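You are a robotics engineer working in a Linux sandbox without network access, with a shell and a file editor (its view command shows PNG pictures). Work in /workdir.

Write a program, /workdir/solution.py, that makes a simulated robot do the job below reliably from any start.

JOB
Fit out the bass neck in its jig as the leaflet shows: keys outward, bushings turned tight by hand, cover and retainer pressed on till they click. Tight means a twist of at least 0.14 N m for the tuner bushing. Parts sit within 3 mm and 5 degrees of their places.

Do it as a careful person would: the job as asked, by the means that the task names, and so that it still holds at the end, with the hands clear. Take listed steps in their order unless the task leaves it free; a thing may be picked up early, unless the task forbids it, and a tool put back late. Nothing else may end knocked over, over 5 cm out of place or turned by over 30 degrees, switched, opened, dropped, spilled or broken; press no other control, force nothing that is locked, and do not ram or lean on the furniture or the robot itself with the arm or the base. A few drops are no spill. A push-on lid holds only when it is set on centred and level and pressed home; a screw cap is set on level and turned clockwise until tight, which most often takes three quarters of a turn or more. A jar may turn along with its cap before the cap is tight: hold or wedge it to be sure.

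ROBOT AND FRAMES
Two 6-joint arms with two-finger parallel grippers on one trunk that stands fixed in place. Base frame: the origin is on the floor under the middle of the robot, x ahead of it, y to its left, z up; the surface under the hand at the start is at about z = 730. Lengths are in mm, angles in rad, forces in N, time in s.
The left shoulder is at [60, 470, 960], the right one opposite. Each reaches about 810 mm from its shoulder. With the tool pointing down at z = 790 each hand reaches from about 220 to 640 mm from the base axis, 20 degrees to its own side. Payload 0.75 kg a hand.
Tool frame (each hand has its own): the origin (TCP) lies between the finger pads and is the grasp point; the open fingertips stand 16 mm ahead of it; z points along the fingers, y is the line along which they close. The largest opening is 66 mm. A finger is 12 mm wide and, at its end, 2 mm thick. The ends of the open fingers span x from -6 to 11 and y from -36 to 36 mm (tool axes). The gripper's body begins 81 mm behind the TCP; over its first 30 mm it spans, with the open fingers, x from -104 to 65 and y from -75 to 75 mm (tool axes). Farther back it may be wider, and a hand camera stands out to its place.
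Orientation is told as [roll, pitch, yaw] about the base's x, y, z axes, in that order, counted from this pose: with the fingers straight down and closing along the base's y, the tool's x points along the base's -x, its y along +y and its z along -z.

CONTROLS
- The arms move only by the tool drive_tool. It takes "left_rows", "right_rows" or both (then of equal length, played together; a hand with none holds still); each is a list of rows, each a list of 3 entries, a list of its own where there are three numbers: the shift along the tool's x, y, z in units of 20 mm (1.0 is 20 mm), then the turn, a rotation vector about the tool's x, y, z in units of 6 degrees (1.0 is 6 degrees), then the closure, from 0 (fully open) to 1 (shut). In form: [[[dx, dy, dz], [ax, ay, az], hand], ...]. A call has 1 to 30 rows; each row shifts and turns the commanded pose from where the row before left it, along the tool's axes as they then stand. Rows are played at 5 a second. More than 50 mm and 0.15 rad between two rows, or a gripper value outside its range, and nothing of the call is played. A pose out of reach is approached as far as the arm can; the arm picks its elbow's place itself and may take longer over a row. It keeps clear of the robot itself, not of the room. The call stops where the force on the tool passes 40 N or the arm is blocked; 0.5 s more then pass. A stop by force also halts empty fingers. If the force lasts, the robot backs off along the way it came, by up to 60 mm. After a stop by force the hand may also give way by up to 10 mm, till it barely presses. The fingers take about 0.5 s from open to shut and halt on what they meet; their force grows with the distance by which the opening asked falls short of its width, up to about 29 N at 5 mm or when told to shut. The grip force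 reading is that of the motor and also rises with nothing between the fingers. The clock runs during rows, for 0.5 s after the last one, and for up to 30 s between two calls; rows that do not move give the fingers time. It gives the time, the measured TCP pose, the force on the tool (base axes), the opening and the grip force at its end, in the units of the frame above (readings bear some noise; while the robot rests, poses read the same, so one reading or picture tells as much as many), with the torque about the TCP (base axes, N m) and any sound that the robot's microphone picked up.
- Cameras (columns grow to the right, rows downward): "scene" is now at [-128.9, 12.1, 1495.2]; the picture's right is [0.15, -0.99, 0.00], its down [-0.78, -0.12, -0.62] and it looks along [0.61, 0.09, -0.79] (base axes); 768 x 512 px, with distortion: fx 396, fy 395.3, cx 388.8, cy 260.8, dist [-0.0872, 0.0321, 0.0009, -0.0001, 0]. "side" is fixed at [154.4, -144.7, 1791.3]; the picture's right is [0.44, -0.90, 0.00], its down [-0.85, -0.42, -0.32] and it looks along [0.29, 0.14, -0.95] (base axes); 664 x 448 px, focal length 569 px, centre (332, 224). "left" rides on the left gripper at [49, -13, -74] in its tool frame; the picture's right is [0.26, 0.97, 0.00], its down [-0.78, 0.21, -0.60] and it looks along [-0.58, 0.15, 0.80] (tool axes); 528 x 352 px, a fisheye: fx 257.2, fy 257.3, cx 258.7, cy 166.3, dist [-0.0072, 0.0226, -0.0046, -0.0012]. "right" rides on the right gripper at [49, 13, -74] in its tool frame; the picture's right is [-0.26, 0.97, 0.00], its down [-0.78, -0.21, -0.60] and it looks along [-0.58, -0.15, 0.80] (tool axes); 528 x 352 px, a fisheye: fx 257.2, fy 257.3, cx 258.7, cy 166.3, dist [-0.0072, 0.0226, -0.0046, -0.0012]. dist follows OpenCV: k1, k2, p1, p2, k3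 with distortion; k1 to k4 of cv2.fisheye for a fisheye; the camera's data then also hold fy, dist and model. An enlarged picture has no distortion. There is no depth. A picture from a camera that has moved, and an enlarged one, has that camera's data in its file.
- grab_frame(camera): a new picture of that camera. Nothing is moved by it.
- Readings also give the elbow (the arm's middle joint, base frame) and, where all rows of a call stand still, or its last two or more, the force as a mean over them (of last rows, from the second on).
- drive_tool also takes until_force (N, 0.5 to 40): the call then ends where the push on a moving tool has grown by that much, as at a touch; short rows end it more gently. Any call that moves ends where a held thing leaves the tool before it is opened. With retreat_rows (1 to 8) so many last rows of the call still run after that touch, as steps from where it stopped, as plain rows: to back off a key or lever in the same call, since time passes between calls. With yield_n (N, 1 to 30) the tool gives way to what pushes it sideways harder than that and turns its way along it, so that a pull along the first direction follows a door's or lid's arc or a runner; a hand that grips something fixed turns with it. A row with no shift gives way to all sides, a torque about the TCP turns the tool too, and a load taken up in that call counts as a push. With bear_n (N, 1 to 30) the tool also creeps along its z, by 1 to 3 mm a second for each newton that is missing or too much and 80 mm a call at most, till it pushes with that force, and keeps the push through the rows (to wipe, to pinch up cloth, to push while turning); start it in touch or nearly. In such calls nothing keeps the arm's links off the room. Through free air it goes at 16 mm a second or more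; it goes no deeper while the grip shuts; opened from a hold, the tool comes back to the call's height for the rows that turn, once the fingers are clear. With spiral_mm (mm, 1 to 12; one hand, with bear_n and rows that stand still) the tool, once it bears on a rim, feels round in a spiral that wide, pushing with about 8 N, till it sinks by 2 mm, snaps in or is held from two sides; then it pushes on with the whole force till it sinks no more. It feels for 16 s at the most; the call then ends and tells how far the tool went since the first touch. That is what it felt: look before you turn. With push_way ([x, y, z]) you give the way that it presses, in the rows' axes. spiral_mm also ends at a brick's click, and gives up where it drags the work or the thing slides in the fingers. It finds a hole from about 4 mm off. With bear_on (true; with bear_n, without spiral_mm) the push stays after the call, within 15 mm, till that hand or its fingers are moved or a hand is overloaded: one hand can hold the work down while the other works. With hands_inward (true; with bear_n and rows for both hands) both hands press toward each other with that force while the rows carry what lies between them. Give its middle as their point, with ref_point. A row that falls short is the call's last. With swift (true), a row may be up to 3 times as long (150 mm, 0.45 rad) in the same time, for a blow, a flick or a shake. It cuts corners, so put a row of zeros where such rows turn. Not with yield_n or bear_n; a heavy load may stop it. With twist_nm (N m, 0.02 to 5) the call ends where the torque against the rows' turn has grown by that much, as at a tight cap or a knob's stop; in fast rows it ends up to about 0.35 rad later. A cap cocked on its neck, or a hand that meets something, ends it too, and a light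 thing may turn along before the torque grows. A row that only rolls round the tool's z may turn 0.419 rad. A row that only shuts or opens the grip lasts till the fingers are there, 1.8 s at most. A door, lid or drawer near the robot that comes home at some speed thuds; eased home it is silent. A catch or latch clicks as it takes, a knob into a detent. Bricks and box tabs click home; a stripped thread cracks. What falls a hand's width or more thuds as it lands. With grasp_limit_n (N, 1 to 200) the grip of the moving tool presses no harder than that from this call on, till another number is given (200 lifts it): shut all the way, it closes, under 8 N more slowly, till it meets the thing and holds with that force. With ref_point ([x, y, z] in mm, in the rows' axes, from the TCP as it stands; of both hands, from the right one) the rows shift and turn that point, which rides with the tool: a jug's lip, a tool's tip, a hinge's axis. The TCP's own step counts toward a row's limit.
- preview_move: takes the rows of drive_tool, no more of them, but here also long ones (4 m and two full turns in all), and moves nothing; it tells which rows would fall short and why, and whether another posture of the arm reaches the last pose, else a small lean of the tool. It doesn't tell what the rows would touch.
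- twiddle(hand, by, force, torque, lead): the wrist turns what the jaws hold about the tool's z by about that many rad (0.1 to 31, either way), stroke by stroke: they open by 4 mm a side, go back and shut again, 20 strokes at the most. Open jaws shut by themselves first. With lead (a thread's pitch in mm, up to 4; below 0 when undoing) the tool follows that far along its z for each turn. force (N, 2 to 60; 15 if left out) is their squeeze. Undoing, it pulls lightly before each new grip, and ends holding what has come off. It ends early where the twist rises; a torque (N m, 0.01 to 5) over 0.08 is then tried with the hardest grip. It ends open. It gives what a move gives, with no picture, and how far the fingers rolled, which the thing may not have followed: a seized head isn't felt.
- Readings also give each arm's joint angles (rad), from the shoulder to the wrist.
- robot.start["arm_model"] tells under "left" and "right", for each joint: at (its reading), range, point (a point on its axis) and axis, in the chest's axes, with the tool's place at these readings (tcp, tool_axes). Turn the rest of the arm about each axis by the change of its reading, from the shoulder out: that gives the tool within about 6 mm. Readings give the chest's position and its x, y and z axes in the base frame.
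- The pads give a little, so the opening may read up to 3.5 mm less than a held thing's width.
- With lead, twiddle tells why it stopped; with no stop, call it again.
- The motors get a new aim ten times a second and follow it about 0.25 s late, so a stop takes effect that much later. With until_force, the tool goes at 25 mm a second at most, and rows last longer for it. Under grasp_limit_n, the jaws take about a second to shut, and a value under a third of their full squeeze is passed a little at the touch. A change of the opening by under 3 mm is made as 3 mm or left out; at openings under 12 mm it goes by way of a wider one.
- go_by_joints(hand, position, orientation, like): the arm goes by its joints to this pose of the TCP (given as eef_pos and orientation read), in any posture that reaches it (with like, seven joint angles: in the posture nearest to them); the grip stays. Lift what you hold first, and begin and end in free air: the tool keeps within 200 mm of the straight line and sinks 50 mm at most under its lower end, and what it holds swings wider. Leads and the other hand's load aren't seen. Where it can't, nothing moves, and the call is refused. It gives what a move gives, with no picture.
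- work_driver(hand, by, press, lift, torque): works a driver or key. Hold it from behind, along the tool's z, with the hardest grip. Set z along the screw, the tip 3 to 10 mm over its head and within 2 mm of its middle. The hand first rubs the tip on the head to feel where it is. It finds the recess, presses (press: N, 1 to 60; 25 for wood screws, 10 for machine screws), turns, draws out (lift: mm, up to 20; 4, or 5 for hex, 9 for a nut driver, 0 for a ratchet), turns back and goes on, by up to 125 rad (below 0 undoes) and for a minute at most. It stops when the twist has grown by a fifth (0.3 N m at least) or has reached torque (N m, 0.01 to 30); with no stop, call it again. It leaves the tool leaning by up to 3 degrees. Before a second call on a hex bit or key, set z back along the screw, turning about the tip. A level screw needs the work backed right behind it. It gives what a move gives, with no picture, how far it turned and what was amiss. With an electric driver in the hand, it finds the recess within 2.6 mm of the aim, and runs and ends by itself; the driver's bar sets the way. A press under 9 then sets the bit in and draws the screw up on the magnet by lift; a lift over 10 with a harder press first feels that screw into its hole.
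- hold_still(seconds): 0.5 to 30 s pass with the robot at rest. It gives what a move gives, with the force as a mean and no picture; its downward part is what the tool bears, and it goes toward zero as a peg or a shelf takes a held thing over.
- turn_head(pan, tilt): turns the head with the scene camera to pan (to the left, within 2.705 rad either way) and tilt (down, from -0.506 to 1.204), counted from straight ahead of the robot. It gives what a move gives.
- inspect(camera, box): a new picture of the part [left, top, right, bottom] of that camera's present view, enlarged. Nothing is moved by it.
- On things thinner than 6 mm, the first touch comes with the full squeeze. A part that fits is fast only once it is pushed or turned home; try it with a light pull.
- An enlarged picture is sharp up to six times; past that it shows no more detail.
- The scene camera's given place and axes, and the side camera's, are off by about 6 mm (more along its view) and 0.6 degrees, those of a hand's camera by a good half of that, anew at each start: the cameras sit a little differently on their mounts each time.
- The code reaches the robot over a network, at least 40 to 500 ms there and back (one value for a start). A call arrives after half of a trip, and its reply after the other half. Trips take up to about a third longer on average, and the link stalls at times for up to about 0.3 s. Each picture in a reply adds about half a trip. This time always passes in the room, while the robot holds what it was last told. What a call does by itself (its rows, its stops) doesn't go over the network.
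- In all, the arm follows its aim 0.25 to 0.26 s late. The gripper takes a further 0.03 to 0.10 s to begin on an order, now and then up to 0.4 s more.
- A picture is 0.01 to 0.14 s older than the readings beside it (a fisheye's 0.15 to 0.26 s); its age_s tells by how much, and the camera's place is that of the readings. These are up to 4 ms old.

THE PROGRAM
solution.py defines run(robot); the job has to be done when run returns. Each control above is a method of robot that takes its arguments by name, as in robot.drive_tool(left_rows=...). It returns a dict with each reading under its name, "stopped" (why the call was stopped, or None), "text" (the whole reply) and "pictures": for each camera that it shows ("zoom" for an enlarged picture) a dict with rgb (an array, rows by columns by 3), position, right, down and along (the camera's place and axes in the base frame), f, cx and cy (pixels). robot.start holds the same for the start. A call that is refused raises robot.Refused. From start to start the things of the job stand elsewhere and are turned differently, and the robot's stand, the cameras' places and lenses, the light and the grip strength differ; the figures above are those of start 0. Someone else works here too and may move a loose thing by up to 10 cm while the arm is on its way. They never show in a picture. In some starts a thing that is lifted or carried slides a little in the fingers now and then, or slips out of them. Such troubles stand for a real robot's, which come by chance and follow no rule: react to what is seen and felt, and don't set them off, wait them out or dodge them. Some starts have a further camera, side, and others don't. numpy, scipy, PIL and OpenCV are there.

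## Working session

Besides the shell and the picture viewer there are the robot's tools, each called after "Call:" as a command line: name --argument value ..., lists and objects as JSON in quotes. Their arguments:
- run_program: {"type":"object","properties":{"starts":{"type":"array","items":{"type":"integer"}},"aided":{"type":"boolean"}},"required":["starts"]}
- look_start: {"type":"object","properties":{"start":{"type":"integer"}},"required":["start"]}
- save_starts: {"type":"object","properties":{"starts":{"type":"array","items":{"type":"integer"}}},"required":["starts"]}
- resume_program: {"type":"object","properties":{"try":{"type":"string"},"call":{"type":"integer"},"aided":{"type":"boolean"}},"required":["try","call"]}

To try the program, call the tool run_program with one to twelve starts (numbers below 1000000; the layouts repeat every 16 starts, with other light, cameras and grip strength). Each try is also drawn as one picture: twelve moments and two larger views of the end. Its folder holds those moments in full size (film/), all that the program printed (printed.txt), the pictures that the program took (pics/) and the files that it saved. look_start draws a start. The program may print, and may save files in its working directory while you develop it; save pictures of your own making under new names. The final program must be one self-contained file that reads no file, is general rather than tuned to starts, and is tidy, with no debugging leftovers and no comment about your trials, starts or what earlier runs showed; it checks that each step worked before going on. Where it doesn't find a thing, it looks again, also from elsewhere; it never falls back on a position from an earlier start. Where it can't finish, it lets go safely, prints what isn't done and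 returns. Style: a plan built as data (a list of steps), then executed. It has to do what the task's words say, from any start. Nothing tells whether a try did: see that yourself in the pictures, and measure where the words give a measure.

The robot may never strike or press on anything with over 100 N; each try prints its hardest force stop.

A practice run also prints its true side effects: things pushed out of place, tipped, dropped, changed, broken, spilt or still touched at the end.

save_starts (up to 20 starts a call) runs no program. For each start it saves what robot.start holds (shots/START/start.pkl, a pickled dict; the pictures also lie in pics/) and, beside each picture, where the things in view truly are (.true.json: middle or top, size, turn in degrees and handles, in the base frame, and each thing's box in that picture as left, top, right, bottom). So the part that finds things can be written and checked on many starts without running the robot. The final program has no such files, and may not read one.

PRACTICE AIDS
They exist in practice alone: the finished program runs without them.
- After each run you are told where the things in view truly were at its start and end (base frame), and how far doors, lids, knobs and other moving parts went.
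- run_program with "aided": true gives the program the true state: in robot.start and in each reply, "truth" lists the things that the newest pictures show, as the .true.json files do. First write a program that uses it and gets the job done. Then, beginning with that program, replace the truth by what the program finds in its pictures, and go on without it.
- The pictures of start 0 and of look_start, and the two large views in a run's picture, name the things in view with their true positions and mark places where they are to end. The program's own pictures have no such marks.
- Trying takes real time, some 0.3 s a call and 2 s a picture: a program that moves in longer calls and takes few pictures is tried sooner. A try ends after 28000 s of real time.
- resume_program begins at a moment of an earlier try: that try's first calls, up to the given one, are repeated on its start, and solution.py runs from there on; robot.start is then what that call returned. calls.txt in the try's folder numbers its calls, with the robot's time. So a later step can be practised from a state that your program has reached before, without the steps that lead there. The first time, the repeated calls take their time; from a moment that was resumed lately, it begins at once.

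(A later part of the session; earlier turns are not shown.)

```bash
cd /workdir; cat src/j_survey.py
```

```text
# ------------------------------------------------------------- finding things

# The kinds of loose parts, with about the area in square millimetres that each shows.
LOOSE = {"tuner": 1100, "washer": 250, "bushing": 185, "nut": 300, "cover": 450, "retainer": 150}
LEANS = [rz(2 * np.pi * k / n) @ ry(tilt * DEG) @ Z for tilt, n in ((18, 6), (36, 10)) for k in range(n)]
TILES = [np.array([x, y, 0.0]) for x in (-35, 115, 265, 415) for y in range(-540, 461, 200)]
TILE_HALF, TILE_PIXELS, MAT_HEIGHT = (80, 105), np.array([64, 43]), 740.0
HEAD_SPOT = np.array([JIG_X, -250, 0])


class Chart:
    """The edges of a view by their direction, laid out on a level grid a little above a point."""

    def __init__(self, view, foot, half, pixel, margin):
        self.view, self.centre, self.pixel = view, foot + 8 * Z, pixel
        self.half, self.margin = (np.array(half) / pixel).astype(int), int(margin / pixel)
        dx, dy = (cv2.Sobel(view.image, -1, *order) / 8 for order in ((1, 0), (0, 1)))
        xx, yy, xy = (dx * dx).sum(2), (dy * dy).sum(2), (dx * dy).sum(2)
        contrast = ((xx + yy) / 2 + np.hypot((xx - yy) / 2, xy)) / (2.5 + 0.05 * view.image.mean(2)) ** 2
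        strength, angle = view.gate * contrast / (1 + contrast), np.arctan2(2 * xy, xx - yy)
        xs, ys = (np.arange(-n, n + 1) * pixel for n in self.half + self.margin)
        uv = view.project(self.centre + np.stack(np.meshgrid(xs, ys, 0.0, indexing="ij"), -1)[:, :, 0])
        slack = np.ones((1 + 2 * int(0.6 * pixel * view.f[0] / length(view.eye - self.centre) + 0.5),) * 2)
        maps = np.array([view.sample(uv, cv2.dilate(strength * np.maximum(np.cos(angle - k * np.pi / 4), 0) ** 2, slack))
                         for k in range(8)])
        self.maps = (maps - 0.6 * maps.mean(0)) * view.within(uv)

    def scores(self, shape, T):
        """How well the edges fit a shape at T, for each shift on the grid; both main directions have to fit."""
        trace, eye = Trace(self.view, shape, T, most=90), self.view.eye
        rays = apply(T, trace.points) - eye
        cells = (eye + rays * (self.centre[2] - eye[2]) / rays[:, 2:] - self.centre)[:, :2] / self.pixel
        cells = np.clip(cells.round().astype(int) + self.margin, 0, 2 * self.margin)
        doubled = (trace.normals @ (1, 1j)) ** 2
        turns = (np.angle(doubled) * 4 / np.pi).round().astype(int) % 8
        crosswise = ((doubled * np.conj(doubled @ trace.span)).real < 0).astype(int)
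        totals, (rows, columns) = np.zeros((2, *(2 * self.half + 1)), np.float32), 2 * self.half + 1
        for (i, j), k, half, span in zip(cells, turns, crosswise, trace.span):
            cv2.scaleAdd(self.maps[k, i:i + rows, j:j + columns], span, totals[half], totals[half])
        means = totals / (np.bincount(crosswise, trace.span, 2)[:, None, None] + 1e-6).astype(np.float32)
        return 0.7 * means.min(0) + 0.3 * means.max(0)

    def best(self, shape, poses, count, least):
        """The best places for a shape in one of these poses, each with its score."""
        scores = np.array([self.scores(shape, T) for T in poses])
        top = scores.max(0)
        peaks = np.argwhere((top >= cv2.dilate(top, np.ones((13, 13)))) & (top > least))
        return [(top[i, j], shifted(poses[scores[:, i, j].argmax()], np.r_[((i, j) - self.half) * self.pixel, 0]))
                for i, j in sorted(peaks, key=lambda peak: -top[tuple(peak)])[:count]]


def outlines(view, shape, foot, half):
    """The best places for a large shape that lies flat near a point."""
    middle = shape.rows[:, :3].mean(0) * (1, 1, 0)
    poses = [at(*foot, turn) @ at(*-middle) for turn in np.arange(0, 360, 1.5) * DEG]
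    return [T for _, T in Chart(view, foot, half, 4.0, 600).best(shape, poses, 3, 0.0)]


def narrowed(views, shape, T, cov, known=()):
    """A shape's fit to several views, one after the other."""
    backed = span = 0.0
    for view in views:
        fit = match(view, shape, T, cov + spread(0.2, 0.2, 0.02, 0.02), known)
        if fit.score > 0.4 and fit.span > 150:
            drive = (fit.information + np.linalg.inv(3 * cov)) @ gap(T, fit.T)
            cov = np.linalg.inv(np.linalg.inv(cov) + fit.information)
            T = nudged(T, cov @ drive)
        backed, span = backed + fit.score * fit.span, span + fit.span
    return Fit(T, np.linalg.inv(cov), backed / (span + 1e-9), span)


def turnings(kind, up, foot):
    """Poses of a shape that rests at a point, turned all round in steps that suit its size."""
    shape = SHAPES[kind]
    period = 2 * np.pi / (KINDS[kind].folds if abs(up[2]) == 1 else 1)
    count = int(np.ceil(period / np.clip(4 / shape.radius, 3 * DEG, 20 * DEG)))
    return [at(*foot, period * k / count) @ resting(shape, up) for k in range(count)]


def square(size):
    return np.ones((2 * int(size / 2) + 1,) * 2, np.uint8)


def shades(view):
    """How grey and how black each pixel is, as the parts look from afar."""
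    logs = np.log(view.image + 14)
    tint = logs - logs.mean(2, keepdims=True)
    return (1 / (1 + ((tint * tint).sum(2) / 0.15 ** 2) ** 3),
            (tint[..., 0] > tint[..., 1]) / (1 + (view.image.max(2) / 55) ** 8))


def sift(view, foot):
    """Keep only the edges beside grey or black."""
    scale = view.f[0] / length(view.eye - foot)
    odd = cv2.erode(np.maximum(*shades(view)).astype(np.float32), np.ones((int(0.5 * scale + 1),) * 2))
    view.gate = cv2.dilate(odd, np.ones((2 * int(1.2 * scale + 0.5) + 1,) * 2))


def explain(view, known):
    """Make a view blind to the edges of known things."""
    for shape, T in known:
        trace = Trace(view, shape, T, [other for other in known if other[1] is not T], 4000)
        along = trace.normals[:, ::-1] * (1, -1) * trace.scale[:, None] * shape.step * 0.6
        cv2.polylines(view.blind, np.stack([trace.uv - along, trace.uv + along], 1).round().astype(np.int32), False, 1, 3)


def foot_of(shape, T):
    """The point under a shape's middle at the height of its lowest corner."""
    return np.r_[apply(T, shape.middle)[:2], apply(T, shape.corners)[:, 2].min()]


def grounded(kind, T, eye, known):
    """A part seen at T, moved along the line of sight on to what bears it; and whether that is level there."""
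    shape = SHAPES[kind]
    middle, foot = apply(T, shape.middle), foot_of(shape, T)[2]
    levels = [place[2, 3] + top for other, place in known if other is SHAPES["neck"] for top in (BOARD_Z, HEAD_Z)]
    for level in sorted(levels + [PLATE_Z, POCKET_Z, 0.0, TABLE_Z] + [PEG_Z] * (kind == "washer"), reverse=True):
        shift = (eye - middle) * (level - foot) / (eye - middle)[2]
        under = np.r_[(middle + shift)[:2], level - 0.5]
        if any(other.inside(apply(inv(place), [under]))[0] for other, place in known):
            break
    return shifted(T, shift), np.abs(under[[0, 0, 1, 1]] - MAT).min() > 0.7 * shape.radius


def is_holder(kind, middle):
    """Whether what looks like a part with its middle here is rather the holder of another kind."""
    return any(length(middle[:2] - place) < 5 for other, places in HOLDERS.items() if other != kind for place in places)


class Sighting:
    """A part that a picture may show; worth is the length of its edges that is found beyond chance."""

    def __init__(self, kind, view, fit, cov, level):
        self.kind, self.shape, self.view, self.cov, self.level = kind, SHAPES[kind], view, cov, level
        self.thing = None
        self.take(fit)

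    def take(self, fit):
        self.T, self.score, self.worth = fit.T, fit.score, (fit.score - 0.25) * fit.span * (1 + 0.15 * self.level)
        self.foot = foot_of(self.shape, fit.T)


def sightings(view, foot, half, kinds, known, thorough):
    """What a sifted view may show of parts round a point: upright ones, or with more thoroughness
    also lying and then leaning ones."""
    chart = Chart(view, foot, half, 1.0, 70)
    if (chart.maps.max(0)[55:-55, 55:-55] > 0.4).sum() < 60:
        return []
    found = []
    for kind in kinds:
        shape, lies = SHAPES[kind], KINDS[kind].lies[:None if thorough else 1]
        leans = LEANS[:0 if thorough < 2 else None]
        guesses = [(*guess, k < len(lies)) for k, up in enumerate(lies + leans)
                   for guess in chart.best(shape, turnings(kind, up, foot), 6, 0.22)]
        for _, T, rests in sorted(guesses, key=lambda guess: -guess[0] - 0.03 * guess[2])[:12 + 6 * thorough]:
            T, level = grounded(kind, T, view.eye, known)
            middle, level = apply(T, shape.middle), level and rests
            cov = about(middle, T, (1.5, 1.5, 0.2, 0.4, 0.4, 6) if level else (2, 2, 4, 6, 6, 6))
            if middle[0] > TABLE_X and not is_holder(kind, middle):
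                fit = refine([view], shape, T, T, 3 * cov, known, (3.0, 2.0, 1.0))
                found.append(Sighting(kind, view, fit, cov, level))
    return found


def patches(view, foot, half, known, wanted):
    """Grey or black patches that nothing known accounts for, each taken for the likeliest kind of part."""
    scale, odd = view.f[0] / length(view.eye - foot), np.maximum(*shades(view)) > 0.5
    for shape, T in known:
        for _, _, corners in shape.solids[3 * (shape is SHAPES["kit"]):]:
            view.blank(apply(T, corners))
    odd = (odd & (cv2.dilate(view.blind, square(3 * scale)) == 0)).astype(np.uint8)
    odd = cv2.morphologyEx(cv2.morphologyEx(odd, cv2.MORPH_CLOSE, square(scale)), cv2.MORPH_OPEN, square(2.5 * scale))
    count, labels = cv2.connectedComponents(cv2.dilate(odd, square(8 * scale)))
    found = []
    for rows, columns in (np.nonzero((labels == k) & (odd > 0)) for k in range(1, count)):
        area, black = len(rows) / scale ** 2, np.median(view.image[rows, columns].max(1)) < 60
        kind = min(LOOSE, key=lambda kind: abs(np.log(area / LOOSE[kind])) - 0.5 * (black and kind == "cover") - (kind in wanted))
        shape, ray = SHAPES[kind], view.T[:3, :3] @ np.r_[((columns.mean(), rows.mean()) - view.c) / view.f, 1]
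        middle = view.eye + ray * (0.5 * shape.middle[2] - view.eye[2]) / ray[2]
        if area > 60 and (np.abs(middle - foot)[:2] < half).all() and middle[0] > MAT[0]:
            fit = Fit(at(*(middle - shape.middle)[:2], 0), None, 0.5, min(1.3 * area, 200))
            found.append(Sighting(kind, view, fit, spread(5, 5, 5, 5), False))
    return found


def distinct(seen, least):
    """The best of these sightings, each with edges of its own."""
    kept = []
    for one in sorted(seen, key=lambda one: -one.worth):
        if one.worth > least:
            eye = one.view.eye
            points = apply(one.T, one.shape.showing(apply(inv(one.T), eye))[::3, :3])
            taken = [other.shape.hides(apply(inv(other.T), points + (points - eye) * 0.2), apply(inv(other.T), eye), 1.5)
                     for other in kept]
            if np.sum(taken, 0).astype(bool).mean() < 0.3:
                kept.append(one)
    return kept


def credible(one, views, known, least):
    """Whether a sighting lies where a part can lie, and edges of all directions back it up in views
    whose cameras may each be a little off."""
    corners = apply(one.T, one.shape.corners)
    sunk = one.T[2, 2] < 0.97 and min(shape.clearance(apply(inv(T), corners), 1.0).min() for shape, T in known) < -2.5
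    if sunk or one.worth < 60 or one.score < least - 0.12 or one.foot[0] < TABLE_X:
        return False
    slack = spread(1.5, 1.5, 0.3, 0.3) * (one.shape.radius / 35) ** 2
    traces = [Trace(view, one.shape, match(view, one.shape, one.T, slack, known).T, known) for view in views]
    traces, weakest = [trace for trace in traces if len(trace.uv)], []
    for trace in traces:
        facing = (trace.normals @ np.array(across(TURNS[:12]))[:, :2].T) ** 2 * trace.span[:, None]
        weakest.append((trace.support() @ facing / (facing.sum(0) + 1e-9)).min())
    score = rate(traces)[0]
    return score > least and np.mean(weakest) > 0.6 * score


def identified(views, foot, expected, others, known):
    """The part that several views show best round a point, be it of the expected kind or of another."""
    seen = []
    for kinds in ([expected], others):
        guesses = [one for view in views for one in sightings(view, foot, (25, 25), kinds, known, 2)]
        for one in sorted(guesses, key=lambda one: -one.worth)[:14]:
            fits = [refine(views, one.shape, one.T, one.T, 6 * one.cov, known, (12.0, 8.0, 5.0, 3.0, 1.5)[k:]) for k in (0, 3)]
            one.take(max((narrowed(views, one.shape, fit.T, 0.1 * one.cov, known) for fit in fits), key=lambda fit: fit.score))
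            if credible(one, views, known, FAINTEST[one.kind] + 0.08 if one.kind == expected else 0.53):
                seen.append(one)
        seen.sort(key=lambda one: -one.worth * (1.5 if one.kind == expected else 1))
        if seen and (seen[0].score > 0.55 or seen[0].worth > 200):
            break
    return seen


class Scout(Cell):
    """Finding the kit and its parts. Leads are sightings that no hand's camera has confirmed yet.
    A mishap is a place round which a stray part may lie."""

    def __init__(self, robot):
        super().__init__(robot)
        self.leads, self.neck, self.white, self.mishap = [], None, None, None

    def known(self):
        return [(thing.shape, thing.T) for thing in self.things if thing.sure or thing.kind not in LOOSE]

    def forget(self, things):
        for thing in things:
            self.things.remove(thing)
            self.belief.forget(thing)

    def kit_fit(self, views, T, cov):
        return narrowed(views, self.kit.shape, T, cov, [(shape, T @ place) for shape, place in self.known()[1:]])

    def overview(self):
        """Find the kit with the head's camera; gives the whole picture and its enlarged tiles in the kit's frame,
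        with their colours set so that the jig's plate is a light grey."""
        before = [] if self.kit_place is None else [self.kit_place]
        for pan, tilt in ((0.0, 0.95), (0.3, 0.85), (-0.3, 0.85)):
            self.robot.turn_head(pan=pan, tilt=tilt)
            whole = View(self.robot.grab_frame(camera="scene")["pictures"]["scene"])
            places = before + outlines(whole, self.kit.shape, np.array([500, 0, MAT_HEIGHT]), (350, 450))
            fit = max((self.kit_fit([whole], T, spread(8, 8, 0.8, 1.5)) for T in places), key=lambda fit: fit.score)
            if fit.score > (0.3 if before else 0.45):
                break
        else:
            raise Trouble("the jig is not seen")
        views = [whole]
        for foot in TILES:
            middle = np.clip(whole.project(apply(fit.T, foot + 8 * Z)), TILE_PIXELS, whole.size - TILE_PIXELS)
            box = np.r_[middle - TILE_PIXELS, middle + TILE_PIXELS].round().astype(int)
            views.append(View(self.robot.inspect(camera="scene", box=box.tolist())["pictures"]["zoom"]))
        T = self.kit_fit(views + views, fit.T, spread(4, 6, 0.6, 0.6)).T
        upright = rot(np.cross(T[:3, 2], Z))
        self.place_kit(pose(upright @ T[:3, :3], whole.eye + upright @ (T[:3, 3] - whole.eye)))
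        for view in views:
            view.T = inv(T) @ view.T
        if self.white is None:
            self.white = np.median(whole.sample(whole.project([(JIG_X, y, PLATE_Z) for y in range(-320, -190, 5)])), 0)
        for view in views:
            view.image *= 205 / self.white
        return views

    def place_kit(self, T):
        """Tell the arms where the kit stands, unless they know that already."""
        if self.kit_place is None or length(gap(self.kit_place, T) * (1, 1, 0, 0, 0, 400)) > 4:
            self.kit_place = T
            for arm in self.arms.values():
                arm.start_over(inv(T))

    def place_neck(self, views):
        """Find the neck: flat on the mat, or else on whatever it has come to rest on."""
        shape, fits = SHAPES["neck"], []
        for height, doubts in ((0, (4, 4, 0.02, 0.003, 0.01, 1)), *((height, (5, 5, 8, 2, 8, 1)) for height in (20, 0, 40, 60))):
            fits += [narrowed(views, shape, T, about(apply(T, shape.middle), T, doubts), self.known()[:1])
                     for T in outlines(views[0], shape, np.array([60, 0, height]), (220, 160))]
            fit = max(fits, key=lambda fit: fit.score)
            if fit.score > 0.7:
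                break
        if fit.score < 0.45:
            raise Trouble("the neck is not seen")
        flat = abs(fit.T[2, 3]) < 1 and fit.T[2, 2] > np.cos(DEG)
        cov = spread(0.5, 0.1, 0.02, 0.1) if flat else spread(1, 1, 0.3, 0.15)
        if self.neck is None:
            self.neck = Thing("neck", self.belief, fit.T, cov)
            self.things.append(self.neck)
        self.neck.put(at(*fit.T[:2, 3], 0, yaw_of(fit.T)) if flat else fit.T, cov)
        self.neck.sure = True

    def survey(self):
        """Park the arms and find anew where the loose parts lie."""
        self.park_both()
        views = self.overview()
        self.forget([thing for thing in self.things if thing.kind in LOOSE and not thing.fitted])
        if self.neck is None or not self.neck.fitted:
            self.place_neck(views)
        known, seen = self.known(), []
        for view, foot in zip(views[1:], TILES):
            for corners in [LEAFLET] + [apply(self.neck.T, solid[2]) for solid in self.neck.shape.solids]:
                view.blank(corners)
            sift(view, foot)
            explain(view, known)
            seen += sightings(view, foot, TILE_HALF, list(filter(self.missing, LOOSE)), known, 0)
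        seen = distinct(seen, 12)
        known += [(one.shape, one.T) for one in seen if one.worth > 45]
        wanted = [kind for kind in LOOSE if sum(one.kind == kind and one.worth > 45 for one in seen) < self.missing(kind)]
        for view, foot in zip(views[1:], TILES):
            seen += patches(view, foot, TILE_HALF, known, wanted)
        seen = distinct(seen, 12)
        self.leads = seen
        for kind in LOOSE:
            for one in [one for one in seen if one.kind == kind and one.worth > 35][:self.missing(kind)]:
                one.thing = Thing(kind, self.belief, one.T, one.cov)
                self.things.append(one.thing)
        for arm in self.arms.values():
            if not arm.oriented:
                self.orient(arm)

    def missing(self, kind):
        return KINDS[kind].count - len(self.parts(kind, True))

    def unconfirmed(self):
        return [kind for kind in LOOSE if sum(part.sure for part in self.parts(kind)) < self.missing(kind)]

    def examine(self, kind, foot):
        """Look closely at a place, and put what is seen there in place of what was supposed."""
        known, views = self.known(), []
        for swing, tilt in ((0, -10), (75, 15)):
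            views.append(self.visit(foot + 10 * Z, 60 + 0.6 * SHAPES[kind].radius, swing, tilt))
            explain(views[-1], known)
            if len(views) == 1:
                seen = sorted(sightings(views[0], foot, (15, 15), [kind], known, 1), key=lambda one: -one.worth)
                if seen and seen[0].level and seen[0].score > 0.55 and seen[0].worth > 80 and not any(
                        one.worth > 0.75 * seen[0].worth and abs(one.T[2, 2] - seen[0].T[2, 2]) > 0.1 for one in seen):
                    break
        else:
            seen = identified(views, foot, kind, [other for other in self.unconfirmed() if other != kind], known)
        spots = [foot] + [one.foot for one in seen[:1]]
        spent = [lead for lead in self.leads if min(length((lead.foot - spot)[:2]) for spot in spots) < 12]
        self.leads = [lead for lead in self.leads if lead not in spent]
        self.forget([lead.thing for lead in spent if lead.thing])
        for one in seen[:1]:
            part = Thing(one.kind, self.belief, one.T, one.cov * (1.0 if one.level else 0.1))
            self.things.append(part)
            self.aim_view(views[-1])
            part.sure = self.measure(views[-1], part, FAINTEST[part.kind]).found
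            if part.sure:
                return part
            self.forget([part])

    def refind(self, part):
        """Look anew where a part was last; if it is gone from there, no loose part is trusted any more."""
        part.sure = False
        foot = foot_of(part.shape, grounded(part.kind, part.T, part.centre + 1000 * Z, self.known())[0])
        try:
            found = part is not self.neck and self.examine(part.kind, foot)
        finally:
            self.forget([part] * (part in self.things and part is not self.neck))
        if not found or found.kind != part.kind:
            self.leads, self.mishap = [], None if part is self.neck else foot
            for thing in self.things:
                thing.sure = thing.fitted

    def scan(self, foot, kinds):
        """What a wide view from a hand shows of such parts round a point, beside those that are accounted for."""
        try:
            view = self.visit(foot, 120, 0, -25, size=None)
        except Trouble:
            return []
        supposed = [(thing.shape, thing.T) for thing in self.things]
        view.blank(LEAFLET)
        explain(view, supposed)
        return distinct(sightings(view, foot, TILE_HALF, kinds, supposed, 1), 12)

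    def look_round(self, kind):
        """Search round the place of a mishap."""
        foot, self.mishap = self.mishap * (1, 1, 0), None
        for lead in self.scan(foot, [kind])[:3]:
            if lead.worth > 25 and self.examine(kind, lead.foot):
                break

    def sweep(self, kind):
        """Search the table with the hands' cameras, from the head outward."""
        for foot in sorted(TILES[:18], key=lambda foot: length(foot - HEAD_SPOT)):
            seen = self.scan(foot, [kind])
            self.leads += seen
            if any(one.score > 0.55 and one.worth > 70 for one in seen):
                break

    def find(self, kind):
        """A loose part of this kind that a hand's camera has confirmed. Of clear leads, that nearest the head comes first."""
        def promise(lead):
            away = np.abs(lead.foot - HEAD_SPOT)[:2]
            worth = 80 if lead.worth > 35 and (away < (70, 120)).all() else min(lead.worth, 80)
            return worth * (5 if lead.kind == kind else 0.1 if lead.thing else 1) - 0.01 * length(away)

        if self.mishap is not None and kind in LOOSE:
            self.look_round(kind)
        for search, tries in ((None, 1), (self.survey, 6), (functools.partial(self.sweep, kind), 5)):
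            if search:
                search()
            for k in range(tries + 1):
                for part in reversed(self.parts(kind)):
                    if part.sure:
                        return part
                if self.leads and k < tries:
                    lead = max(self.leads, key=promise)
                    self.examine(lead.kind, lead.foot)
            if kind not in LOOSE and search:
                break
        raise Trouble(f"no {kind} is found")
```

```bash
cd /workdir; cat src/k_hands.py src/l_spanner.py
```

```text
# ------------------------------------------------------------------- handling

ON_THE_FLAT = spread(5, 0.1, 0.2, 10)
NECK_WEIGHT = 7.0


def pushing(force):
    return np.array([0, 0, -force, 0, 0, 0.0])


class Hands(Scout):
    """Picking up, setting down and seating."""

    def pick(self, part, job):
        """Take a part by a grip and lift it; False if it lies otherwise than planned for."""
        arm, expected, width, touch = job.arm, part.T, job.pinch.width, KINDS[part.kind].touch
        _, opening, aside = self.leeway(part.T @ job.grip, width, part)
        arm.closure = 1 - opening / OPENING
        self.grips_tried.append(part.T @ job.grip)
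        over = apply(part.T, part.shape.corners)[:, 2].max() - apply(part.T @ job.grip, tip_corners(0))[:, 2].min() + 3
        self.travel(arm, backed(part.T @ job.grip, max(over + 4, 24)))
        bias = np.zeros(3)
        for attempt in range(4):
            if not self.look(arm, apply(part.T, job.pinch.point), part, ON_THE_FLAT):
                raise Trouble(f"a {part.kind} is not where it was seen", part)
            moved = gap(expected, part.T)
            if length(moved[:3]) > 6 or length(moved[3:]) > 10 * DEG:
                self.grips_tried.pop()
                return False
            arm.settle(backed(shifted(part.T @ job.grip, aside), 10 if opening > width + 18 else max(over, 8)), 1.0, 3)
            if attempt == 0:
                self.look(arm, apply(part.T, job.pinch.point), part, ON_THE_FLAT)
            tool = shifted(part.T @ job.grip, aside)
            lands = self.clearance(apply(shifted(tool, -1.5 * Z), tip_corners(width + 2)), part, 1.0).min() < 0
            arm.follow(arm.line(shifted(tool, -Z - bias), 5), pushing(4 * lands))
            if lands and arm.tool[2, 3] > tool[2, 3] + 0.9 + abs(tool[2, 0]):
                arm.follow([arm.joints(shifted(tool, -Z - bias))] * 2, pushing(6.5))
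            miss = gap(tool, arm.tool)[:3]
            closing = miss @ tool[:3, 1]
            if (abs(closing) < 2 + 0.4 * attempt and length((miss - closing * tool[:3, 1])[:2]) < 2
                    and abs(miss[2]) < (1.2 + abs(tool[2, 0]) if lands else 2.2 + 0.4 * attempt)):
                break
            if miss[2] < 3.5:
                bias = np.clip(bias + 0.7 * miss, -3, (3, 3, 0.5 if lands else 1.5))
            arm.move(backed(arm.tool, 14), 7)
        else:
            raise Trouble(f"the fingers do not get round the {part.kind}")
        for force in (touch, touch + 5):
            arm.grip(0, min(force, 200))
            if arm.width < width + 0.8:
                break
        if abs(arm.width + 1.0 - width) > 2.5:
            raise Trouble(f"the fingers did not close on the {part.kind}", part)
        inside = inv(arm.tool) @ part.T
        inside[1, 3] -= apply(inside, job.pinch.point)[1]
        part.put(inside, about(apply(inside, job.pinch.point), inside, (1, 0.3, 0.7, 0.8, 4, 3)), arm)
        arm.held, arm.job, arm.taken_at = part, job, arm.tool
        arm.load = -pushing(NECK_WEIGHT * (part.kind == "neck"))
        arm.move(shifted(arm.tool, 22 * Z), 6)
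        self.check_hold(arm)
        if touch < 200 and job.pinch.cost < POOR:
            arm.grip(0)
        return True

    def check_hold(self, arm, target=None, watcher=None, size=220):
        """See how the part sits in the fingers now."""
        part, inside = arm.held, self.belief[arm.held]
        pivot = apply(inside, arm.job.pinch.point)
        self.belief.fade(part, 1.0, about(pivot, inside, (0.15, 0.03, 0.1, 0.05, 0.5, 0.3)))
        slide = about(pivot, inside, (2.5, 0.3, 2, 1, 10, 6) if part.kind != "neck" else (3, 0.3, 2, 1.5, 3, 1))
        if arm.width < arm.job.pinch.width - 4:
            raise Trouble(f"the {part.kind} has slipped from the fingers", part)
        if not self.look(watcher or arm, apply(arm.tool, pivot) if target is None else target, part, slide, size):
            raise Trouble(f"the {part.kind} is not in the fingers as it should be", part)

    def see(self, arm, part, slide=None):
        """Make out a part that has been let go: from where the hand is, or else from other sides."""
        if not self.look(arm, part.centre, part, slide):
            for swing, tilt in ((0, -10), (70, 10), (-70, 10)):
                if self.measure(self.visit(part.centre, 60, swing, tilt), part, FAINTEST[part.kind], slide).found:
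                    return
            raise Trouble(f"the {part.kind} is not seen where it was put", part)

    def holding_at(self, arm, T, rise=0.0):
        """The tool's pose that has the held part at T, or so much above it."""
        return shifted(T, rise * Z) @ inv(self.belief[arm.held])

    def release(self, arm, T, cov):
        """Open the fingers and lift them off the part, which is then expected at T."""
        part = arm.held
        arm.load = np.zeros(6)
        arm.grip(arm.width + 9)
        part.put(T, cov)
        arm.held = None
        arm.move(shifted(arm.tool, 28 * Z), 9)

    def free_rise(self, arm, T):
        """How near to T the fingertips let the held part come down."""
        return next((h for h in np.arange(0, 6, 0.5)
                     if self.room(self.holding_at(arm, T, h), arm.width, arm.held, cap=1.0) > 0), 6.0)

    def set_down(self, arm, T):
        """Stand the held part on a level place or a peg, and see how it comes to rest."""
        part = arm.held
        if any(np.allclose(T[:3, 3], peg[:3, 3], atol=0.1) for peg in WASHER_PEGS):
            self.seat(arm, T, PEG_TOP - PEG_Z, (2.2, 0.8), 2.5)
        else:
            self.travel(arm, self.holding_at(arm, T, 14))
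            self.check_hold(arm)
            foot = apply(part.T, part.shape.corners)[:, 2].min() - apply(T, part.shape.corners)[:, 2].min()
            T = shifted(T, (part.T[2, 3] - T[2, 3] - foot) * Z)
            arm.move(self.holding_at(arm, T, self.free_rise(arm, T) - 0.7), 4)
        self.release(arm, shifted(T, (part.T[:3, 3] - T[:3, 3]) * (1, 1, 0)), spread(1.2, 0.1, 0.2, 3))
        if T[2, 2] < 0.995 or not self.look(arm, part.centre, part, ON_THE_FLAT):
            self.refind(part)

    def bring(self, kind, goals):
        """Get a part into a hand that can take it to one of the goals, regrasping on the way."""
        for _ in range(10):
            part = self.find(kind)
            job = Planner(self, part).plan(goals)
            if self.shove(part, 0.3) if job is None or job.poor else kind == "cover" and self.shove(part, 1.0):
                continue
            if job is None:
                raise Trouble(f"no way is seen to carry the {kind}", part)
            if self.pick(part, job):
                if job.final:
                    return job.arm, part, job.goal
                self.set_down(job.arm, job.goal)
        raise Trouble(f"the {kind} could not be brought to its place")

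    def let_go(self, arm):
        """Put back what a hand still holds, open it and lift it clear."""
        part, arm.trim = arm.held, np.zeros(6)
        if part and arm.width > arm.job.pinch.width - 4:
            with contextlib.suppress(Trouble):
                self.travel(arm, shifted(arm.taken_at, 20 * Z), 25)
                arm.move(shifted(arm.taken_at, 0.5 * Z), 4)
        if part:
            part.put(part.T, spread(3, 1, 3, 3))
        arm.held, arm.load = None, np.zeros(6)
        arm.grip(max(arm.width, min(arm.width + 12, 40 + 26 * (part is self.neck))))
        arm.follow(arm.paced([arm.q, arm.raised(arm.tool, 40)], 10))

    def fingertip(self, point, part, stroke=0.0):
        """An arm and a pose with the tip of its shut fingers at a point, from which they can make a stroke."""
        def poses_for(arm):
            grid = np.array(list(itertools.product(range(-90, 91, 30), range(0, 46, 5))))
            poses = [tool_at(point, arm.heading(point) + a * DEG, b * DEG) @ at(-TIP[0] - 4.6 * (b > 0), 0, -TIP[2]) for a, b in grid]
            costs = ((grid / (90, 15)) ** 2).sum(1) + arm.strain(np.array([shifted(T, stroke) for T in poses]))
            return np.array(poses), costs

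        return self.easiest(self.arms.values(), poses_for,
                            lambda T: min(self.room(shifted(T, share * stroke + Z), 0, part) for share in (0, 0.5, 1)) > 1.2)

    def shove(self, part, least):
        """Push a part that is hemmed in a little way into the open, lengthwise if it can be;
        False if there is no way that gains it at least so much room."""
        corners, foot, radius = apply(part.T, part.shape.corners), foot_of(part.shape, part.T), part.shape.radius
        probes = np.vstack([ring(circle(radius + more), 5.0) for more in (5, 15)]) + foot

        def gain(way):
            free = min(self.clearance(corners + far * way + 2.5 * Z, part, 1.0).min() for far in (4, 10, 16, 22, 28)) > 0
            borne = self.clearance(ring(circle(radius), -4.0) + foot + 28 * way, part, 1.0).max() < 0
            return free * borne * np.mean(self.clearance(probes + 26 * way, part, 4.0) - self.clearance(probes, part, 4.0))

        for way in sorted(across(TURNS), key=lambda way: -gain(way) * np.ptp(corners @ way))[:6]:
            for height in np.arange(foot[2] + 2, corners[:, 2].max() - 2.5) if gain(way) > least else ():
                upper = corners[corners[:, 2] > height + 1]
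                start = np.r_[upper.mean(0)[:2], height] - (radius + 9) * way
                stroke = (((upper - start) @ way).min() + 28) * way
                if self.clearance(np.vstack([ring(circle(7), 0.0) + start + share * stroke for share in (0, 0.5, 1)]), part, 2.0).min() > 0.7:
                    try:
                        arm, T = self.fingertip(start, part, stroke)
                    except Trouble:
                        break
                    arm.closure = 1.0
                    self.travel(arm, shifted(T, 15 * Z))
                    self.bearings(arm, start)
                    arm.settle(T, 0.8, 3)
                    arm.move(shifted(T, stroke), 3)
                    arm.move(shifted(T, stroke - 5 * way + 30 * Z), 8)
                    self.refind(part)
                    return True
        return False

    def press(self, part, clicks):
        """Press on a part's top with shut fingers, harder and harder, till there have been so many clicks."""
        top = apply(part.T, part.shape.corners[:, 2].max() * Z)
        arm, T = self.fingertip(top, part)
        arm.closure = 1.0
        self.travel(arm, shifted(T, 20 * Z))
        self.bearings(arm, top)
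        arm.settle(shifted(T, 5 * Z), 0.8, 4)
        arm.move(T, 3)
        for force in (6, 11, 16, 20, 24, 27, 30, 32):
            arm.follow([arm.joints(shifted(T, -Z))] * 2, pushing(force))
            if self.clicks >= clicks or length(arm.force) > 32:
                break
        arm.follow([arm.joints(T)] * 2)
        arm.move(shifted(T, 25 * Z), 8)
        return arm

    def seat(self, arm, goal, rim, sinks, force=4.0):
        """Put the held part into its hole. It meets the rim so high above the goal and is in once it has sunk
        by the first of the sinks, or after a thorough search by the second."""
        part, mouth = arm.held, goal[:3, 3] + rim * Z
        self.travel(arm, self.holding_at(arm, goal, rim + 12))
        for attempt in range(4):
            self.check_hold(arm, mouth)
            arm.settle(self.holding_at(arm, goal, rim + 3.5), 0.8, 3, self.belief[part][:3, 3])
            self.check_hold(arm, mouth)
            arm.move(self.holding_at(arm, goal, rim - 1), 3)
            bias = np.zeros(3)
            for rounds in range(7):
                if mouth[2] - part.T[2, 3] > sinks[rounds > 2]:
                    return
                if part.T[2, 3] - mouth[2] > 6:
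                    self.mishap = goal[:3, 3]
                    raise Trouble(f"something is in the way of the {part.kind}")
                search = (arm.stir, arm.wiggle)[rounds % 2]
                search(shifted(self.holding_at(arm, goal, rim - sinks[0] - 0.3), -bias), 1.6 + 0.25 * rounds, pushing(force))
                bias[:2] = np.clip(bias + 0.6 * (part.T[:3, 3] - mouth), -2, 2)[:2]
            arm.move(shifted(arm.tool, 12 * Z), 4)
        raise Trouble(f"the {part.kind} does not go in")
# ------------------------------------------------------------------- bushings

HEX_WIDTH, SIXTH = 18.9, np.pi / 3
HEX_TIPS, CLEAR_WIDTH = FACE_Z + WASHER_Z + 1.9, 34.0
# Readings of the twist, which hold about 0.05 N m of the wrist's own friction.
SNUG, FIRM, TIGHT = 0.13, 0.19, 0.245


class Spanner:
    """A hand that works on the bushing on one post, swinging about the post's axis between two headings."""

    def __init__(self, cell, arm, goal):
        self.cell, self.arm, self.post = cell, arm, goal[:2, 3]
        self.snug, self.flats = False, OPENING
        yaws, options = np.arange(-180, 360, 10) * DEG, []
        for self.tilt in np.array([0, *range(10, 46, 5)]) * DEG:
            tools = np.array([self.tool(yaw) for yaw in yaws])
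            costs = arm.strain(tools) + (self.tilt / (40 * DEG)) ** 2
            for k in np.flatnonzero(np.isfinite(costs[:36])):
                if cell.room(shifted(tools[k], 25 * Z), CLEAR_WIDTH, cap=4.0) < 3:
                    costs[k::36] = np.inf
            for steps, extra in ((18, 0), (12, 0.15), (6, 0.7)) if self.tilt == 0 else ((12, 0.45), (6, 0.7)):
                means = np.lib.stride_tricks.sliding_window_view(costs, steps + 1).mean(1)
                options.append((means.min() + extra, self.tilt, *yaws[means.argmin() + np.array([0, steps])]))
        cost, self.tilt, self.end, self.start = min(options)
        if cost == np.inf:
            raise Trouble("a post is out of reach")

    def tool(self, yaw, height=HEX_TIPS, behind=None):
        """The fingers' lowest corners are at this height, and so far behind the post.
        Upright, the hand turns by its wrist alone."""
        if behind is None:
            behind = 5.2 * (1 - (self.tilt / (42 * DEG)) ** 2) if self.tilt else 8.9
        return tool_at(np.r_[self.post, height] - behind * rz(yaw) @ X, yaw, self.tilt) @ at(-8.9, 0, -TIP[2])

    def come_over(self, T, width):
        self.arm.closure = 1 - width / OPENING
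        self.cell.travel(self.arm, shifted(T, 28 * Z))

    def jiggle(self, yaw):
        """Push the washer under a loose bushing to and fro, so that the bushing's tube can drop through it."""
        arm = self.arm
        arm.phase += 2.4
        middle = (self.start + self.end) / 2 + 0.4 * (self.start - self.end) * np.sin(arm.phase)
        T = self.tool(middle + wrap(yaw - middle, SIXTH), FACE_Z, 2.7 if self.tilt else 5.2)
        self.come_over(T, CLEAR_WIDTH)
        arm.settle(shifted(T, 5 * Z), 1.0, 3)
        arm.follow(arm.line(shifted(T, -0.5 * Z), 3), pushing(2))
        arm.grip(24.5)
        ahead = np.cross(T[:3, 1], Z)
        stops = [4.5 * (-1) ** k * T[:3, 1] + np.sin(arm.phase + k) * ahead for k in range(7)] + [np.zeros(3)]
        arm.follow([arm.joints(shifted(T, stop)) for stop in np.repeat(stops, 3, 0)], pushing(2))
        arm.grip(CLEAR_WIDTH)
        arm.move(shifted(T, 32 * Z), 9)

    def twist(self):
        """The torque that the wrist feels against a clockwise turn."""
        return -self.arm.moment @ tool_reading(self.arm.reply, self.arm.hand)[:3, 2]

    def get_round(self, T, slack):
        """See to it that the open fingers stand at T beside the bushing, at most so much lower."""
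        for _ in range(12):
            miss = gap(T, self.arm.tool)
            if length(miss[:2]) < 2.5 and -slack < miss[2] < 1.8:
                return
            self.arm.settle(T, 0.0, 1)
        raise Trouble("the fingers do not get round a bushing")

    def heading(self):
        """Where the hand is in its swing."""
        return self.end + wrap(yaw_of(self.arm.tool @ pose(DOWN)) - self.end - 1.5) + 1.5

    def swing(self, yaw, **options):
        """Grip the bushing where the hand stands and turn it to a heading, bearing down to keep the tuner in its pocket."""
        arm, T, angle = self.arm, self.arm.tool, yaw - self.heading()
        T = at(*-self.post, 0) @ shifted(T, T[:3, 1] * (T[:2, 1] @ (self.post - T[:2, 3])))
        turns = np.linspace(0, angle, int(abs(angle) / 0.14) + 2)[1:]
        return arm.follow([arm.joints(at(*self.post, 0, turn) @ T) for turn in turns], pushing(3.5), 0, **options)

    def tight(self, twists):
        """Whether the twist has stayed high, or is firm enough for the hexagon to prise the fingers apart."""
        prised = self.arm.width > self.flats + 0.55
        return len(twists) > 2 and np.mean(twists[-3:]) > TIGHT or len(twists) > 1 and prised and np.mean(twists[-2:]) > FIRM

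    def stroke(self, yaw):
        """Turn from a heading toward the end of the swing, in small steps while the bushing resists.
        Gives the heading reached and whether the bushing is tight."""
        arm, trim, twists = self.arm, self.arm.trim.copy(), []
        while yaw > self.end + DEG:
            if self.snug:
                yaw = max(yaw - 4 * DEG, self.end)
                self.swing(yaw)
                twists.append(self.twist())
                self.snug = len(twists) < 7 or max(twists[-4:]) > SNUG
            else:
                self.snug, twists = self.swing(self.end, twist_nm=SNUG), []
                yaw = min(self.heading(), yaw) if self.snug else self.end
            arm.trim = trim.copy()
            if arm.width < HEX_WIDTH - 4:
                break
            self.flats = min(self.flats, arm.width)
            if self.tight(twists):
                return yaw, True
        return yaw, False

    def tighten(self, yaw, height):
        """Run the bushing down from this height, stroke by stroke, till it is tight."""
        arm, turns = self.arm, 0.0
        yaw = self.start - (self.start - yaw) % SIXTH
        self.come_over(self.tool(yaw), CLEAR_WIDTH)
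        for _ in range(60):
            rise = 0.6 * np.clip(height - turns - 1.3, 0, 3)
            self.get_round(self.tool(yaw, HEX_TIPS + rise), 1.2 + rise)
            reached, tight = self.stroke(yaw)
            if tight:
                arm.grip(CLEAR_WIDTH)
                return arm.move(shifted(arm.tool, 30 * Z), 9)
            turns += (yaw - reached) / (2 * np.pi) * (abs(arm.width + 1 - HEX_WIDTH) < 1.2)
            if turns > 7:
                break
            rise, trim = 0.6 * np.clip(height - turns - 1.3, 0, 3), arm.trim.copy()
            back = [arm.joints(self.tool(heading, HEX_TIPS + rise))
                    for heading in np.linspace(reached, self.start, int((self.start - reached) / 0.14) + 2)[1:]]
            arm.follow(back, width=CLEAR_WIDTH)
            arm.trim, yaw = trim + 0.4 * np.clip(back[-1] - arm.q, -0.008, 0.008), self.start
        raise Trouble("a bushing does not get tight")
```

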